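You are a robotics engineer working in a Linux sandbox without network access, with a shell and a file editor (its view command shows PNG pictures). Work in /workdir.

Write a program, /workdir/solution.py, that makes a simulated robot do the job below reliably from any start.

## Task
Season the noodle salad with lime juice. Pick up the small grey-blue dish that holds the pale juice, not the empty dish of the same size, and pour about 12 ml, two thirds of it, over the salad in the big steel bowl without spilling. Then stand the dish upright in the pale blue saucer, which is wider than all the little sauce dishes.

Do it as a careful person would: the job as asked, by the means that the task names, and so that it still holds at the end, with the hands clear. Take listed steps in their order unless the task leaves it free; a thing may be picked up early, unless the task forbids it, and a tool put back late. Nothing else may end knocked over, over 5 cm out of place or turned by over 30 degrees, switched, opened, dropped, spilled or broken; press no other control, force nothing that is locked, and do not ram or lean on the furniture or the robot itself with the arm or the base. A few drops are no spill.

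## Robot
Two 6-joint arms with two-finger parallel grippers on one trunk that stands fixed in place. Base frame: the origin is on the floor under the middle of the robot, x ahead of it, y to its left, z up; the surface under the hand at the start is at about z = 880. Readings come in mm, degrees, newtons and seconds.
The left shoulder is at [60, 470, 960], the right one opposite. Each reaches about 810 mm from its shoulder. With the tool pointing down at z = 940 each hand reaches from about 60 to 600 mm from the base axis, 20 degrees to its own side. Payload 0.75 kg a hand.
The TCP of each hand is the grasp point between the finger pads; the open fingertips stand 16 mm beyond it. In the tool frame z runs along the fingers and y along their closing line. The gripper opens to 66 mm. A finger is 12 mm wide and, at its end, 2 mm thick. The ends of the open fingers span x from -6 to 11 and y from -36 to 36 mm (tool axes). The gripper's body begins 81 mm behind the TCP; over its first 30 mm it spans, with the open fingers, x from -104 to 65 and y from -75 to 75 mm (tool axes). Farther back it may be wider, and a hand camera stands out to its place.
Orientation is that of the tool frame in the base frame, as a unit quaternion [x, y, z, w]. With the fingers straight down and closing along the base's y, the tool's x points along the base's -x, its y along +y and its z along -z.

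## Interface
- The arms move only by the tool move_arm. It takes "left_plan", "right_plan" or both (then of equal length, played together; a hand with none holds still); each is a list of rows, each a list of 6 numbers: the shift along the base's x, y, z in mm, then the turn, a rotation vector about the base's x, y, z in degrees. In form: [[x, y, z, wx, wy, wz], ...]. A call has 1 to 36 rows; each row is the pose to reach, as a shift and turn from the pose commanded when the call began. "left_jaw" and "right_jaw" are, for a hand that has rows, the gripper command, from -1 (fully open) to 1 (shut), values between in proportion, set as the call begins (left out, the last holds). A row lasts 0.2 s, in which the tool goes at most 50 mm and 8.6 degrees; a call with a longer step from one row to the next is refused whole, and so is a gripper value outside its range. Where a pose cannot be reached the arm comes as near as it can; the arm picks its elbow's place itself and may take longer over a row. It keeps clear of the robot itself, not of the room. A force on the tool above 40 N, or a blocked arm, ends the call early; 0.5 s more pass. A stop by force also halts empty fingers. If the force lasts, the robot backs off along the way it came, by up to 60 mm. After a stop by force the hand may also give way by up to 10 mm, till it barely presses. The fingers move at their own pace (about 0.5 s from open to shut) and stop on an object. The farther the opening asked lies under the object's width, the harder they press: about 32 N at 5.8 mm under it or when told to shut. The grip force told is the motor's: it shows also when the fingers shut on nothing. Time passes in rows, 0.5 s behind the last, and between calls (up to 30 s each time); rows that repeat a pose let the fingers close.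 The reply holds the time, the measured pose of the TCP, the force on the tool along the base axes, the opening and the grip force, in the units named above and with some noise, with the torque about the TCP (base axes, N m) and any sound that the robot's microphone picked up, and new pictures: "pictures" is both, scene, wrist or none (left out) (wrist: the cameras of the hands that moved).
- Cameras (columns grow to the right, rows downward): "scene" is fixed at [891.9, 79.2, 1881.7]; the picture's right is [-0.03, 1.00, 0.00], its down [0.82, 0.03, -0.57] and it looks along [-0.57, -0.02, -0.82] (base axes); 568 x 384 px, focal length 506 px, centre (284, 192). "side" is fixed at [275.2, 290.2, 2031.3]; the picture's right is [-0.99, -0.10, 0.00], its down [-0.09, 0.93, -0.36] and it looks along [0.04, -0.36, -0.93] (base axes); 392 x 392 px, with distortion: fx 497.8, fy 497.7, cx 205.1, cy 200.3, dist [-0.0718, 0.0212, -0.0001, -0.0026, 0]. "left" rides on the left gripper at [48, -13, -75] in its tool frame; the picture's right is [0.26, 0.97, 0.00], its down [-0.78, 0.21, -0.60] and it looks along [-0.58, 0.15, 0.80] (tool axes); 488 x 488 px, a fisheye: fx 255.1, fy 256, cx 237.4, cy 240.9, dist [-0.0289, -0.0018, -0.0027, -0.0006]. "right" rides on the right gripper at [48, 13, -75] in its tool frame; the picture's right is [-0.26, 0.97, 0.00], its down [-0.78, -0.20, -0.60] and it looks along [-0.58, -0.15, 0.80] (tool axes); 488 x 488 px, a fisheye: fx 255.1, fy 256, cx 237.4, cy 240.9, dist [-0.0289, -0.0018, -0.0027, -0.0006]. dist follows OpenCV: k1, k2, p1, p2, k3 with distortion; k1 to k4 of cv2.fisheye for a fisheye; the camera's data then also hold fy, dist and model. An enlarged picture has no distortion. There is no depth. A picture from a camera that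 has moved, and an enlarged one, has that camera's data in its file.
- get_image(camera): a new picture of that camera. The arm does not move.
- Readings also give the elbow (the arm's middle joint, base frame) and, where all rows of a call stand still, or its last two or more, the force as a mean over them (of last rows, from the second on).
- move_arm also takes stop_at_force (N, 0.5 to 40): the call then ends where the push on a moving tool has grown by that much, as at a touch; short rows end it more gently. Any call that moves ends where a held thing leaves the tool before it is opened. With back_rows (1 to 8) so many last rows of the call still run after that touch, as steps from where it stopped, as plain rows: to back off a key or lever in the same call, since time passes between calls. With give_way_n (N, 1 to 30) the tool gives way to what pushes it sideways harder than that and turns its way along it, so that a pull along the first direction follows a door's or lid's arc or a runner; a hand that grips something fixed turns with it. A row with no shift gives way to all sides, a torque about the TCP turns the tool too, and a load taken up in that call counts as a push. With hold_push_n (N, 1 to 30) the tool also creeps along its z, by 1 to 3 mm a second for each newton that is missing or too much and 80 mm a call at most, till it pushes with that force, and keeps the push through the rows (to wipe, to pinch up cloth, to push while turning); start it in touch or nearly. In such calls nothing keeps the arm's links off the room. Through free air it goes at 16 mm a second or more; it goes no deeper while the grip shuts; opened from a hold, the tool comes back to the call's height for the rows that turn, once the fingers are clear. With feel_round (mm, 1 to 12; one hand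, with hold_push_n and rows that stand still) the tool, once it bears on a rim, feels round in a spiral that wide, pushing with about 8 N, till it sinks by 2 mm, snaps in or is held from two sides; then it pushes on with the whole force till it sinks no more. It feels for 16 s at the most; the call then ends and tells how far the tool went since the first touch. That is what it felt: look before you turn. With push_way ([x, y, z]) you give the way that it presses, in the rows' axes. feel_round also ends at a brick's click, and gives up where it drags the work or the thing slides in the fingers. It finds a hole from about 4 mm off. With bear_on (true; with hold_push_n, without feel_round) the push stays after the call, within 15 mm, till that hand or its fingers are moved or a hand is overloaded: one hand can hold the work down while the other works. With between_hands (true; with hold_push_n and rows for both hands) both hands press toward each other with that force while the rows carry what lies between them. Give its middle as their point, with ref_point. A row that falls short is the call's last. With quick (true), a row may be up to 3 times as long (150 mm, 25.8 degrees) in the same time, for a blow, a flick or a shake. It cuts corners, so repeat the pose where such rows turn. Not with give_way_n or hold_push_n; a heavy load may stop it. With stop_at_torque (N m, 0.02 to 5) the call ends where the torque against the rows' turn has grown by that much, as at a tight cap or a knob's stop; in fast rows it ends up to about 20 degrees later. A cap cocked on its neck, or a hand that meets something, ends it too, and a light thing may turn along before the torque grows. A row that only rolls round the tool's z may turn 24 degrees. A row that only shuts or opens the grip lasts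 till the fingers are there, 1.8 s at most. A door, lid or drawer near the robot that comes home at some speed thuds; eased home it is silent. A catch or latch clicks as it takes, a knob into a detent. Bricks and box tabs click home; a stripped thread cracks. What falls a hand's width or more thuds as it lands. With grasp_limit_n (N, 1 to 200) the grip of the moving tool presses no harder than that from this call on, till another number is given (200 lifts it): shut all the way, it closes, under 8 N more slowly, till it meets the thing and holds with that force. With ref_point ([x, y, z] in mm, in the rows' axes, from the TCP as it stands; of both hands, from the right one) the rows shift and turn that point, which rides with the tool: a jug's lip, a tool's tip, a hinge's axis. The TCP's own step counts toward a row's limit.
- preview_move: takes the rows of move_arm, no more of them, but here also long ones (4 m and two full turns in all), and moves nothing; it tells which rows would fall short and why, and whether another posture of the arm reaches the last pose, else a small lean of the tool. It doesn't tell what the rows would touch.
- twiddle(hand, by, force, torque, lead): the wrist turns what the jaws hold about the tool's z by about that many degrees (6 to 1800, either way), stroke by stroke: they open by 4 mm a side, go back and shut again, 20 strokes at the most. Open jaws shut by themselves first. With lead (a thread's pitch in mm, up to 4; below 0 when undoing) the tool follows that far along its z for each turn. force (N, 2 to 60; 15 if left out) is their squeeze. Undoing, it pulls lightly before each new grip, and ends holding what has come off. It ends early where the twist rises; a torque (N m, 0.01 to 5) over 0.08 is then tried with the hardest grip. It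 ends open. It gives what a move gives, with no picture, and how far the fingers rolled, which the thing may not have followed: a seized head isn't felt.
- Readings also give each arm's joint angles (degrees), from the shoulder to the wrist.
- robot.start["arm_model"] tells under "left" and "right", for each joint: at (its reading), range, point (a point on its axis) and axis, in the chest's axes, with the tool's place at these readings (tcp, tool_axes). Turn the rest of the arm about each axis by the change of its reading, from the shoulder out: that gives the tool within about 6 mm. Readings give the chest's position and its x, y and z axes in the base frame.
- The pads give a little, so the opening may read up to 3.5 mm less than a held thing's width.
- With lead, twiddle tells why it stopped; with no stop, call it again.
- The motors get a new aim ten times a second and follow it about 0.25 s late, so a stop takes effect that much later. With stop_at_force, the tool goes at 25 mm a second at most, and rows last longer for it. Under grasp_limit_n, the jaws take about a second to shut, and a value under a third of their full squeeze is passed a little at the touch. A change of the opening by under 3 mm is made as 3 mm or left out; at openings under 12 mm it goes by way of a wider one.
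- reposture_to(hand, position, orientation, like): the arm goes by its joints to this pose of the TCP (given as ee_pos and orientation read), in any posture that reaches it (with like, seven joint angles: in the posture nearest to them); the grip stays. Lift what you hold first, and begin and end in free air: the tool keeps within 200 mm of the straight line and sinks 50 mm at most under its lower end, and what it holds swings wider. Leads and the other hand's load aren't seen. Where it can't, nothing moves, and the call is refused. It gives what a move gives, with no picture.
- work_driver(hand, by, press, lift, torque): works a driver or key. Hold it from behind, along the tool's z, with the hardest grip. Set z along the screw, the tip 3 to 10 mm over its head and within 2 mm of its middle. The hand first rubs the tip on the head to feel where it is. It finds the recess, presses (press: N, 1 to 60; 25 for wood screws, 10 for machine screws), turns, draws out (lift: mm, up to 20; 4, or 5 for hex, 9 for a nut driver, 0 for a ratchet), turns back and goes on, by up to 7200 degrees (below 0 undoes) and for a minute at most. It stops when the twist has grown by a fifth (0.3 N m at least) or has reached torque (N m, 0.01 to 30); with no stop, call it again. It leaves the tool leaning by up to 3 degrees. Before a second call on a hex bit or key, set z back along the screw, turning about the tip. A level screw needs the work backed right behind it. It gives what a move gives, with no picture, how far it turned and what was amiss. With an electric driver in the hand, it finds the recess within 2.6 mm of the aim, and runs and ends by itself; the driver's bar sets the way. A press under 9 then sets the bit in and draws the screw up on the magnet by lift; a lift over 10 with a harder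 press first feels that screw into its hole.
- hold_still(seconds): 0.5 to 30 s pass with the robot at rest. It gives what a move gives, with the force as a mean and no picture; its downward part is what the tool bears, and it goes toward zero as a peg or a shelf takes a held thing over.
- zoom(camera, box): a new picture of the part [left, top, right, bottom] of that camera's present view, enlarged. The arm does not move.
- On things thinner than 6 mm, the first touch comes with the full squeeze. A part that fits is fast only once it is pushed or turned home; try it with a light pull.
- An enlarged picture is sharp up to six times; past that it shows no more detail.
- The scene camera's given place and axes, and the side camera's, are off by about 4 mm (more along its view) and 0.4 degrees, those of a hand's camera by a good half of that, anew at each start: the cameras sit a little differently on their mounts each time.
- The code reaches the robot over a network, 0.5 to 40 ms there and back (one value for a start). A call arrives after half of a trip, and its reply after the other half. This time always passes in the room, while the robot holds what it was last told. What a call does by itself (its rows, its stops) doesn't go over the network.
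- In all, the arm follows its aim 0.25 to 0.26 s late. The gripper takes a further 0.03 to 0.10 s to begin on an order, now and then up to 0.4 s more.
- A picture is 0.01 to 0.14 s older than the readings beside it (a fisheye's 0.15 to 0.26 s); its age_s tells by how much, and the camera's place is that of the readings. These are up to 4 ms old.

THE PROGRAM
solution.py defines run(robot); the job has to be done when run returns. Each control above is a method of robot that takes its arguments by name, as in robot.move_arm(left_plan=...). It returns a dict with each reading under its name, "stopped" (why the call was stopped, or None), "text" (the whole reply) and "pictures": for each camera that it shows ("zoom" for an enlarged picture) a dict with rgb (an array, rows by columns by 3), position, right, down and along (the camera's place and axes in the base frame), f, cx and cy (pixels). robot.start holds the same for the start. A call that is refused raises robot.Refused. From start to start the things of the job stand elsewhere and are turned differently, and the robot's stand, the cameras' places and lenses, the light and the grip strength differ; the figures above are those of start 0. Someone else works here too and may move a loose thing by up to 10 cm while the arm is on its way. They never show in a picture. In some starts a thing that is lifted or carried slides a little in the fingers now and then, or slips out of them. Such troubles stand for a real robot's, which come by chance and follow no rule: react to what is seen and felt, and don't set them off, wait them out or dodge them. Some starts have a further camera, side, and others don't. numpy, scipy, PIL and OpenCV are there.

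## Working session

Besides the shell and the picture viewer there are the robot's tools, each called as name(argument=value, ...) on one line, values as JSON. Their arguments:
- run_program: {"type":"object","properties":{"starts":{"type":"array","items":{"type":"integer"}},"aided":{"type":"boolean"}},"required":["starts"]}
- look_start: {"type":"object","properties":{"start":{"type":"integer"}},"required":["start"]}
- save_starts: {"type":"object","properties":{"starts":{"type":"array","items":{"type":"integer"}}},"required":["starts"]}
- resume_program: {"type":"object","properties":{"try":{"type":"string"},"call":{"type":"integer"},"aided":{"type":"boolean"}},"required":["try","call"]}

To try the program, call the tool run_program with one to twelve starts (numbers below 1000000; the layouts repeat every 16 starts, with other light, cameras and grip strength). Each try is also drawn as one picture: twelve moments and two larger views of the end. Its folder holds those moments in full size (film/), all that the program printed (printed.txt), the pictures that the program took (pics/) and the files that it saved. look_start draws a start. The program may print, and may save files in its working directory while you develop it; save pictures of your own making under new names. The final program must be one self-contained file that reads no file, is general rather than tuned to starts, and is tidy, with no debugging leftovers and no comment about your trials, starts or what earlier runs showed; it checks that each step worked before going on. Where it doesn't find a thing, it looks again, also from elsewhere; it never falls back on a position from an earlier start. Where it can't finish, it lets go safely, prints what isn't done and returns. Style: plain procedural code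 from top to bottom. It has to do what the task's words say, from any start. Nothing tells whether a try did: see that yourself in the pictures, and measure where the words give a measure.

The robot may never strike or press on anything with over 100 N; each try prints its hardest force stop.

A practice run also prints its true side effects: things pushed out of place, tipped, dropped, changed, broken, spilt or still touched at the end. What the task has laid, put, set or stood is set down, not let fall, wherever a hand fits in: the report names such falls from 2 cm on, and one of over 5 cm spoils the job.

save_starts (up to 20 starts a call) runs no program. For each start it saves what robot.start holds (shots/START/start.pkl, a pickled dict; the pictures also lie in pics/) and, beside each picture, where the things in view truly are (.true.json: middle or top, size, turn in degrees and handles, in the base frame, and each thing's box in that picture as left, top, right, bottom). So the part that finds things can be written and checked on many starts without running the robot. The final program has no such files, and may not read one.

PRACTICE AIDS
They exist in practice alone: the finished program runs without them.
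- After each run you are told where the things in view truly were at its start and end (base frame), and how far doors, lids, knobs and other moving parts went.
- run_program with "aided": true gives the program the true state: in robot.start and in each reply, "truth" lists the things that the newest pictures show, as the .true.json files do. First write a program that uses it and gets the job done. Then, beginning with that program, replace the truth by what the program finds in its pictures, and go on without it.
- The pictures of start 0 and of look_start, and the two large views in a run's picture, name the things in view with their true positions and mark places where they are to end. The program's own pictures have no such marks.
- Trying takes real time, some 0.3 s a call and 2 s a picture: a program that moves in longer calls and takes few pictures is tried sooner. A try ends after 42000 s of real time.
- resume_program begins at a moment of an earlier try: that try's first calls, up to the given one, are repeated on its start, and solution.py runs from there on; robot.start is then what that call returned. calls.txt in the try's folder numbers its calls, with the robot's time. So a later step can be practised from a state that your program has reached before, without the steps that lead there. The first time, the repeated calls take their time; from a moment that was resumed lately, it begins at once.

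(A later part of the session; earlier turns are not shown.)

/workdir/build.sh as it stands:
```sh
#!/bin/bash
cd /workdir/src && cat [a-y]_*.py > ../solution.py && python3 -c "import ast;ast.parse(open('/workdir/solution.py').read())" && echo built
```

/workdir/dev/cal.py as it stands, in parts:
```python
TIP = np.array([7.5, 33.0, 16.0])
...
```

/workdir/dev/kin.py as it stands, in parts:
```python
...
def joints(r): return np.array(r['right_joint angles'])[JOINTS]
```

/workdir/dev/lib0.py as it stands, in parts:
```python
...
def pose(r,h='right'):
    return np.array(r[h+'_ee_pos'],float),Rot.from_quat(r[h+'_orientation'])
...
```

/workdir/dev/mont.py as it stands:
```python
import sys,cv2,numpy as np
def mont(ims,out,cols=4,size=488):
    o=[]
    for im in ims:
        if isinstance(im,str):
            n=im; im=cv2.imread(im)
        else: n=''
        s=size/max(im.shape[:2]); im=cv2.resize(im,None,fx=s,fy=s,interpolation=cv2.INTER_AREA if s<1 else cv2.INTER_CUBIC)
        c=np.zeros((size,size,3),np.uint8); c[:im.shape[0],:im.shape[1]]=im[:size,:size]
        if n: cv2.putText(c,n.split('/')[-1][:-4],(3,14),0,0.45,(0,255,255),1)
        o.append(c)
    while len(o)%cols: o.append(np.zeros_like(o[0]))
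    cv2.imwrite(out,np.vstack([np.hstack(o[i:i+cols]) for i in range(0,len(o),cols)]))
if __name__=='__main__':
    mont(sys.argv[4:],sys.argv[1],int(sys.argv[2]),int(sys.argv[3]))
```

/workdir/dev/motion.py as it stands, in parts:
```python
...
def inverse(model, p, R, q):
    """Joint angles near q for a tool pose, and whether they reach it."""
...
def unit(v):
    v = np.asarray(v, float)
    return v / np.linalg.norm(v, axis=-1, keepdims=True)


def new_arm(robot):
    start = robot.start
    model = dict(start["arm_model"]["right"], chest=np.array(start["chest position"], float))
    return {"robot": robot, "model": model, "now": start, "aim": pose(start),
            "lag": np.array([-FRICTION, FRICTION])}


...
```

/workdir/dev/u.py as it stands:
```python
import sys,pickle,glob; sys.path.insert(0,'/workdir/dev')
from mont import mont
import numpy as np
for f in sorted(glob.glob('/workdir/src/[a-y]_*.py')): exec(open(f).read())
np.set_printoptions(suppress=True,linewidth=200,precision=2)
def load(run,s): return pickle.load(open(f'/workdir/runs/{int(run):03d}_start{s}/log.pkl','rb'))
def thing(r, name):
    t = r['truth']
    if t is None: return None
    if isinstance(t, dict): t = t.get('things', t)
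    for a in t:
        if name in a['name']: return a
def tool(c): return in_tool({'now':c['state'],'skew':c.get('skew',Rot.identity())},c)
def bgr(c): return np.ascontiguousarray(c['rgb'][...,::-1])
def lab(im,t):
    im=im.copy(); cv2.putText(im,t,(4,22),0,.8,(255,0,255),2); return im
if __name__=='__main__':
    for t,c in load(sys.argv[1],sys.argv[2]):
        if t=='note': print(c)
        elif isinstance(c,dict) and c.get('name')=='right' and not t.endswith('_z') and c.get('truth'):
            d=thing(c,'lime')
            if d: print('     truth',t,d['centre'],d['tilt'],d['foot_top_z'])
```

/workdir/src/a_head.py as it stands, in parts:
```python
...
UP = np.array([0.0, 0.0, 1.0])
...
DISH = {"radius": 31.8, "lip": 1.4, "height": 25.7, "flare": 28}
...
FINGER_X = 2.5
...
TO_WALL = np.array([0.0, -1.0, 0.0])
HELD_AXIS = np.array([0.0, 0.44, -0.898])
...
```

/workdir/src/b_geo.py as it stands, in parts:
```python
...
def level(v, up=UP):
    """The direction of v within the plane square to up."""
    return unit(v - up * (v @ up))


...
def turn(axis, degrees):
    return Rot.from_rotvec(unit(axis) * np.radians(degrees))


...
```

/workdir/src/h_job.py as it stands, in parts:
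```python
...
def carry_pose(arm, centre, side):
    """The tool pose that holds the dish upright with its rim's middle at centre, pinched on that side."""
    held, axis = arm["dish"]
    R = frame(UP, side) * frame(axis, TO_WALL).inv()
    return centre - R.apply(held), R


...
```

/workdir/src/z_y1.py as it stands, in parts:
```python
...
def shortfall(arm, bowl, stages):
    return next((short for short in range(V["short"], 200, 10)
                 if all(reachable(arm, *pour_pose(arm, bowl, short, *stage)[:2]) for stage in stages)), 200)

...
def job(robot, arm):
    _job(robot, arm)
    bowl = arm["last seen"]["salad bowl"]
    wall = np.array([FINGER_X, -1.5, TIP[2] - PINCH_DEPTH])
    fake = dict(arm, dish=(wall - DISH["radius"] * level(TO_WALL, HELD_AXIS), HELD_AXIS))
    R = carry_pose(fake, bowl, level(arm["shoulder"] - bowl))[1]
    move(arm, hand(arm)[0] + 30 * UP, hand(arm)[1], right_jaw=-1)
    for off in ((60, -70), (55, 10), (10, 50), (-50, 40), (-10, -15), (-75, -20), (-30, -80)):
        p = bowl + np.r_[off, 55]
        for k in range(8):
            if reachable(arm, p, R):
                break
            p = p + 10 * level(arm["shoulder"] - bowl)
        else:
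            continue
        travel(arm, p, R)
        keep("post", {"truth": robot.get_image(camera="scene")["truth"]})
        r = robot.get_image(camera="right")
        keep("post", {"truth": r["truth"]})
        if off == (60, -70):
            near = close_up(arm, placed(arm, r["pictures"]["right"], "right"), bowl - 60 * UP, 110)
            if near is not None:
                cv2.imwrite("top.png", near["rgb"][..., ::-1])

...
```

View /workdir/dev/m.png

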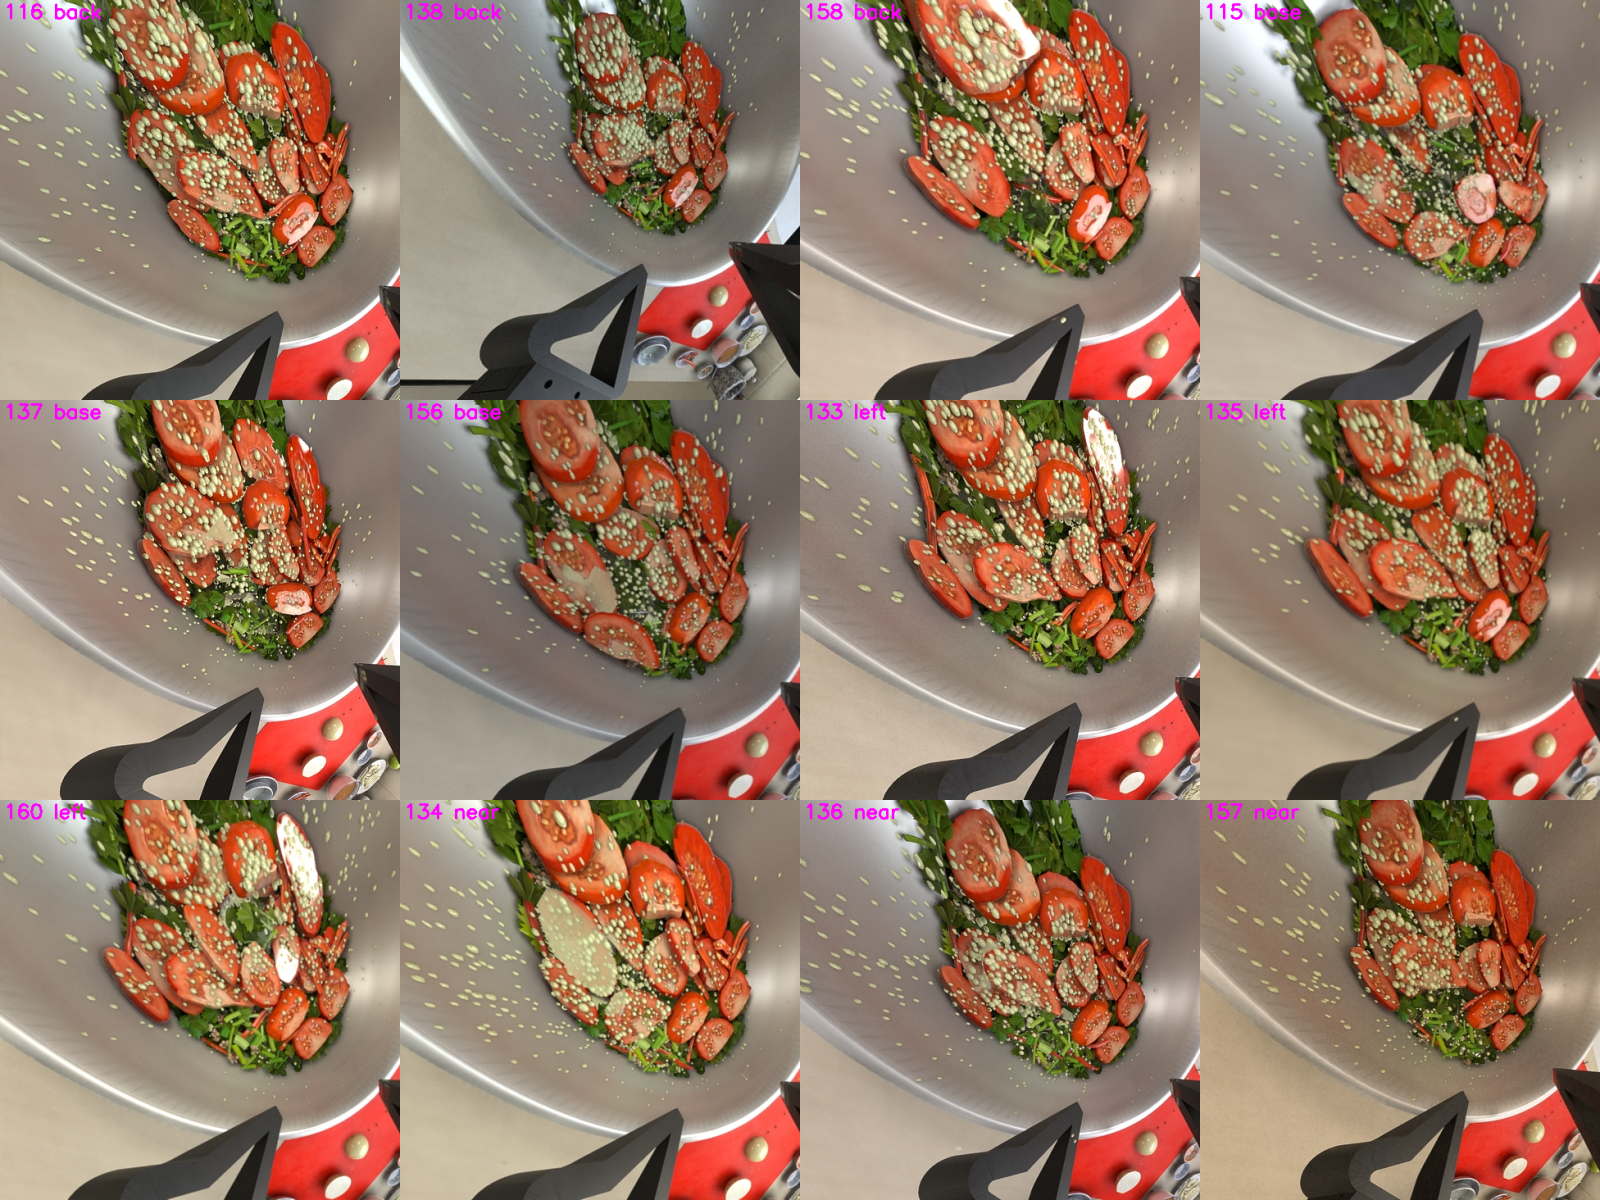

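```bash
cd /workdir
cd dev && for s in 133 135 160 115 158; do echo == $s; python3 u.py 26 $s | grep -E "POUR|LEFT|END|  bowl|truth tip|!" | sed 's/^ *//' | awk '/^truth/{printf "T%s ", $(NF-2); next} /^bowl/{printf "(b %s q%s) ", $(NF-2), $NF; next} {print}' | cut -c1-150; done; for s in 116 134 136 137 138 156 157; do echo -n "$s "; python3 u.py 26 $s | grep -E "POUR|LEFT|END" | tail -3 | sed 's/^ *//' | tr '\n' ' '; echo; done
```

```text
== 133
T0 (b 0.8 q0.54) T12 (b 0.8 q0.61) POUR asked 12.0 tilt 12.1 tv 17.5 k 0.09 left 1.00
T20 (b 0.8 q0.61) POUR asked 19.1 tilt 19.6 tv 17.3 k 0.10 left 1.00
T27 (b 1.1 q0.59) POUR asked 26.6 tilt 27.4 tv 8.8 k 0.15 left 0.69
T30 (b 1.3 q0.56) POUR asked 30.8 tilt 31.5 tv 6.7 k 0.15 left 0.53
T33 (b 0.9 q0.59) POUR asked 33.6 tilt 33.4 tv 5.7 k 0.15 left 0.45
T4 (b 2.5 q0.59) LEFT [9.3 8.4 8.4] of 21.1 at 0.7 looks 3
END [-0.8  0.6 -0.1] tilt 1.8 q 0.68 juice [8.531, 0.039] of 21.1
END [-0.8  0.5 -0.3] tilt 1.6 q 0.72 juice [8.107, 0.039] of 21.1
== 135
T1 (b 0.2 q0.71) T12 (b 0.6 q0.54) POUR asked 12.0 tilt 12.3 tv 18.4 k 0.09 left 1.00
T19 (b 0.2 q0.55) POUR asked 19.3 tilt 19.9 tv 17.5 k 0.08 left 1.00
T26 (b 1.2 q0.55) POUR asked 26.9 tilt 26.7 tv 9.6 k 0.13 left 0.77
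T30 (b 0.5 q0.56) POUR asked 30.6 tilt 31.0 tv 6.7 k 0.16 left 0.53
T33 (b 0.9 q0.59) POUR asked 33.8 tilt 34.0 tv 6.9 k 0.18 left 0.55
T2 (b 1.5 q0.70) LEFT [8.8 8.8 8.9] of 20.9 at 1.3 looks 3
T1 (b 0.4 q0.71) T11 (b 0.8 q0.58) POUR asked 12.0 tilt 12.4 tv 5.6 k 0.16 left 1.00
T18 (b 0.6 q0.50) POUR asked 19.4 tilt 18.9 tv 5.7 k 0.18 left 1.00
T25 (b 0.3 q0.57) POUR asked 25.9 tilt 26.1 tv 5.3 k 0.17 left 0.42
T29 (b 0.9 q0.57) POUR asked 29.1 tilt 29.8 tv 5.6 k 0.17 left 0.45
T31 (b 0.4 q0.59) POUR asked 32.8 tilt 32.4 tv 6.1 k 0.15 left 0.49
T35 (b 1.1 q0.58) POUR asked 35.4 tilt 35.3 tv 5.6 k 0.17 left 0.44
T36 (b 0.1 q0.59) POUR asked 36.6 tilt 37.6 tv 5.9 k 0.16 left 0.47
T2 (b 0.8 q0.71) LEFT [7.7 7.7 7.7] of 20.9 at 1.2 looks 3
END [ 1.6 -0.7  0.2] tilt 1.6 q 0.67 juice [7.078, 0.036] of 20.9
END [ 1.8 -0.7 -0.4] tilt 1.8 q 0.65 juice [6.484, 0.034] of 20.9
== 160
T1 (b 1.0 q0.55) T11 (b 0.9 q0.54) POUR asked 12.0 tilt 11.9 tv 17.2 k 0.08 left 1.00
T18 (b 1.1 q0.57) POUR asked 18.9 tilt 19.4 tv 17.0 k 0.08 left 1.00
T25 (b 0.6 q0.57) POUR asked 26.4 tilt 26.5 tv 10.4 k 0.15 left 0.83
T29 (b 0.5 q0.58) POUR asked 30.5 tilt 32.5 tv 9.0 k 0.16 left 0.72
T31 (b 0.4 q0.57) POUR asked 33.8 tilt 33.8 tv 7.0 k 0.16 left 0.56
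T2 (b 2.3 q0.67) LEFT [8.8 8.8 8.9] of 20.9 at 1.4 looks 3
T1 (b 0.8 q0.69) T11 (b 3.8 q0.45) POUR asked 12.0 tilt 13.2 tv 6.0 k 0.13 left 1.00
T18 (b 2.3 q0.54) POUR asked 20.2 tilt 20.8 tv 6.6 k 0.13 left 1.00
T25 (b 2.1 q0.61) POUR asked 27.8 tilt 26.8 tv 5.9 k 0.17 left 0.47
T28 (b 1.6 q0.59) POUR asked 30.0 tilt 29.3 tv 5.5 k 0.15 left 0.44
T31 (b 0.5 q0.60) POUR asked 32.3 tilt 32.2 tv 5.7 k 0.17 left 0.46
T34 (b 0.7 q0.57) POUR asked 35.2 tilt 34.1 tv 5.7 k 0.16 left 0.46
T36 (b 0.7 q0.60) POUR asked 36.6 tilt 38.3 tv 5.1 k 0.15 left 0.40
T3 (b 2.9 q0.69) LEFT [6.6 6.6 6.6] of 20.9 at 1.7 looks 3
END [1.7 1.  0. ] tilt 1.8 q 0.68 juice [7.123, 0.033] of 20.9
END [ 1.9  1.  -0.4] tilt 1.9 q 0.77 juice [6.953, 0.029] of 20.9
== 115
T1 (b 0.0 q0.51) T11 (b 1.0 q0.41) POUR asked 12.0 tilt 11.2 tv 20.0 k 0.07 left 1.00
T18 (b 1.0 q0.52) POUR asked 18.2 tilt 18.5 tv 19.8 k 0.05 left 1.00
T25 (b 0.7 q0.50) POUR asked 25.5 tilt 25.7 tv 11.6 k 0.14 left 0.90
T29 (b 0.8 q0.55) POUR asked 30.0 tilt 31.2 tv 6.6 k 0.16 left 0.51
T31 (b 0.5 q0.52) POUR asked 33.5 tilt 31.8 tv 5.6 k 0.16 left 0.44
T33 (b 0.5 q0.51) POUR asked 33.5 tilt 36.4 tv 6.5 k 0.16 left 0.51
T0 (b 1.5 q0.41) LEFT [8.  7.9 8.2] of 21.3 at 0.6 looks 3
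END [2.1 1.1 0.1] tilt 1.8 q 0.75 juice [7.662, 0.032] of 21.3
END [ 2.2  1.  -0.3] tilt 1.7 q 0.93 juice [7.18, 0.032] of 21.3
== 158
T1 (b 1.4 q0.75) T12 (b 0.6 q0.61) POUR asked 12.0 tilt 12.8 tv 18.1 k 0.07 left 1.00
T19 (b 0.9 q0.44) POUR asked 19.8 tilt 19.4 tv 15.1 k 0.09 left 1.00
T26 (b 0.4 q0.56) POUR asked 26.4 tilt 25.6 tv 9.1 k 0.16 left 0.70
T30 (b 0.1 q0.51) POUR asked 29.8 tilt 29.9 tv 6.3 k 0.18 left 0.48
T33 (b 0.1 q0.52) POUR asked 32.9 tilt 32.6 tv 5.8 k 0.18 left 0.45
T0 (b 0.6 q0.60) LEFT [9.1 8.9 9. ] of 21.5 at 2.4 looks 3
END [2.  1.4 0.2] tilt 1.5 q 0.69 juice [8.53, 0.034] of 21.5
END [ 2.1  1.4 -0.3] tilt 1.6 q 0.73 juice [7.926, 0.036] of 21.5
116 LEFT [7.8 7.7 7.7] of 21.3 at 1.6 looks 3 END [1.8 0.1 0. ] tilt 1.7 q 0.68 juice [8.412, 0.039] of 21.3 END [ 1.9  0.1 -0.3] tilt 1.7 q 0.78 juice [7.891, 0.033] of 21.3 
134 LEFT [6.9 6.9 6.9] of 21.3 at 0.7 looks 3 END [-0.3 -0.5 -0.2] tilt 2.0 q 0.62 juice [7.241, 0.036] of 21.3 END [-0.3 -0.5 -0.7] tilt 1.9 q 0.69 juice [6.592, 0.037] of 21.3 
136 LEFT [7.7 7.7 7.3] of 21.1 at 0.6 looks 3 END [-1.1  1.9 -0.2] tilt 1.7 q 0.82 juice [7.362, 0.039] of 21.1 END [-1.   1.9 -0.7] tilt 1.7 q 0.81 juice [7.03, 0.038] of 21.1 
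137 LEFT [7.8 7.6 7.6] of 21.3 at 0.8 looks 3 END [-0.2  1.1 -0.4] tilt 2.0 q 0.75 juice [7.578, 0.038] of 21.3 END [-0.2  1.1 -0.7] tilt 2.0 q 0.58 juice [7.082, 0.039] of 21.3 
138 LEFT [ 9.9  9.9 10. ] of 21.1 at 2.0 looks 3 END [-0.3  0.6 -0.2] tilt 1.9 q 0.81 juice [8.346, 0.036] of 21.1 END [-0.2  0.5 -0.5] tilt 1.6 q 0.82 juice [7.922, 0.039] of 21.1 
156 LEFT [7.  6.7 6.7] of 21.3 at 0.8 looks 3 END [ 0.3  0.1 -0.1] tilt 2.0 q 0.85 juice [7.394, 0.036] of 21.3 END [ 0.3  0.2 -0.5] tilt 1.8 q 0.90 juice [7.141, 0.034] of 21.3 
157 LEFT [9.2 9.3 9.3] of 21.5 at 0.6 looks 3 END [ 1.   1.4 -0.2] tilt 1.7 q 0.70 juice [8.6, 0.039] of 21.5 END [ 1.1  1.4 -0.4] tilt 1.6 q 0.67 juice [7.928, 0.04] of 21.5 
```

```bash
cd /workdir/dev && python3 - <<'E'
from u import *
import re
g=np.linspace(0,1,9)
box=np.array([[-63-40*a,-21+42*b,-121+18*a] for a in g for b in g])
rail=np.array([[x,-75+150*b,-81] for x in (-35,35) for b in np.linspace(0,1,31)])
for d in sorted(glob.glob(f'/workdir/runs/026_start*')):
    s=int(d.split('start')[1]); L=load(26,s); m=[1e9]*2; low=1e9; lips=[]
    for i,(t,c) in enumerate(L):
        if t!='tip': continue
        n=next((x for tt,x in L[i:i+6] if tt=='note' and x.startswith('  bowl')),None)
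        if n is None: continue
        v=[float(a) for a in re.findall(r'-?[\d.]+',n)]; B=np.array(v[:3])
        if v[4]<.3 or v[3]>5.5: continue
        p,R=pose(c['state']); R=c['skew']*R
        for k,P in enumerate((box,rail)):
            W=p+R.apply(P)-B; m[k]=min(m[k],np.hypot(np.hypot(W[:,0],W[:,1])-137,W[:,2]).min()-2)
        D=thing(c,'lime'); Bt=np.array(thing(L[0][1],'steel')['centre'])*[1,1,0]; low=min(low,D['foot_top_z'][0])
        if D['tilt']>23:
            way=level(R.apply(c['dish'][1])); lips.append((D['centre']-Bt+way*(33*np.cos(np.radians(D['tilt']))+13*np.sin(np.radians(D['tilt']))))[:2].round().astype(int).tolist())
    print(s,open(d+'/printed.txt').read().split()[1],np.round(m),low,lips[:4])
st=pickle.load(open(f'/workdir/shots/1/start.pkl','rb'))
class Rb: start=st
arm=new_arm(Rb); wall=np.array([FINGER_X,-1.5,TIP[2]-19]); arm['dish']=wall-DISH['radius']*level(TO_WALL,HELD_AXIS),HELD_AXIS
bowl=np.array([360,170,976.])
def pp(lipxy,rot,tilt,lift):
    side=turn(UP,rot).apply(level(arm['shoulder']-bowl)); way=np.cross(UP,side)
    foot = DISH["height"] * np.cos(np.radians(tilt)) - 10 * np.sin(np.radians(tilt))
    lip=bowl+np.r_[lipxy,foot-27+lift]; p,R=carry_pose(arm,lip-31.8*way,side); T=turn(np.cross(UP,way),tilt)
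    return lip+T.apply(p-lip),T*R
def spare(p,R):
    return next(e for e in range(60,-100,-3) if inverse(arm['model'],p+e*unit(p-arm['shoulder']),R,joints(arm))[1])
for rot in (-30,-15,0,15,30):
    print(rot,[spare(*pp([-28,17],rot,*g)) for g in [(0,25),(13,5),(20,0),(28,0),(38,0)]])
E
```

```text
115 base [20. 22.] 935.0 [[-17, -17], [-19, -18], [-19, -14], [-22, -15]]
116 back [20. 28.] 935.0 [[-42, -12], [-43, -12], [-43, -12], [-43, -12]]
133 left [27. 20.] 942.0 [[-29, 16], [-28, 16], [-29, 17]]
134 near [33. 34.] 938.0 [[-36, -47], [-36, -46], [-37, -45], [-38, -44]]
135 left [17. 12.] 939.0 [[-29, 16], [-29, 15], [-31, 14], [-31, 15]]
136 near [39. 38.] 936.0 [[-38, -49], [-37, -47], [-36, -47]]
137 base [18. 20.] 938.0 [[-21, -24], [-21, -21], [-22, -22]]
138 back [22. 27.] 946.0 [[-38, -11], [-40, -10]]
156 base [26. 26.] 936.0 [[-23, -23], [-21, -21], [-22, -22]]
157 near [35. 35.] 936.0 [[-34, -50], [-34, -49], [-35, -48]]
158 back [14. 22.] 938.0 [[-47, -12], [-45, -9], [-46, -9]]
160 left [19. 17.] 934.0 [[-24, 16], [-24, 19], [-25, 19], [-24, 20]]
-30 [-66, -36, -18, -3, 18]
-15 [-45, -24, -12, -3, 9]
0 [-30, -21, -15, -15, -12]
15 [-24, -27, -30, -33, -39]
30 [-27, -42, -51, -63, -75]
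```

```bash
cd /workdir && cat > dev/v027.py <<'E'
VARIANTS = [dict(name="left5", short=5, way=-33, layouts=range(16))]
E
sed -i 's/range(V\["short"\], 200, 10)/range(V["short"], 200, 5)/; s/if off == (60, -70):/if off == (-10, -15):/' src/z_y1.py && ./build.sh && cat src/z_y1.py dev/v027.py >> solution.py && python3 -m py_compile solution.py
```

```text
built
```

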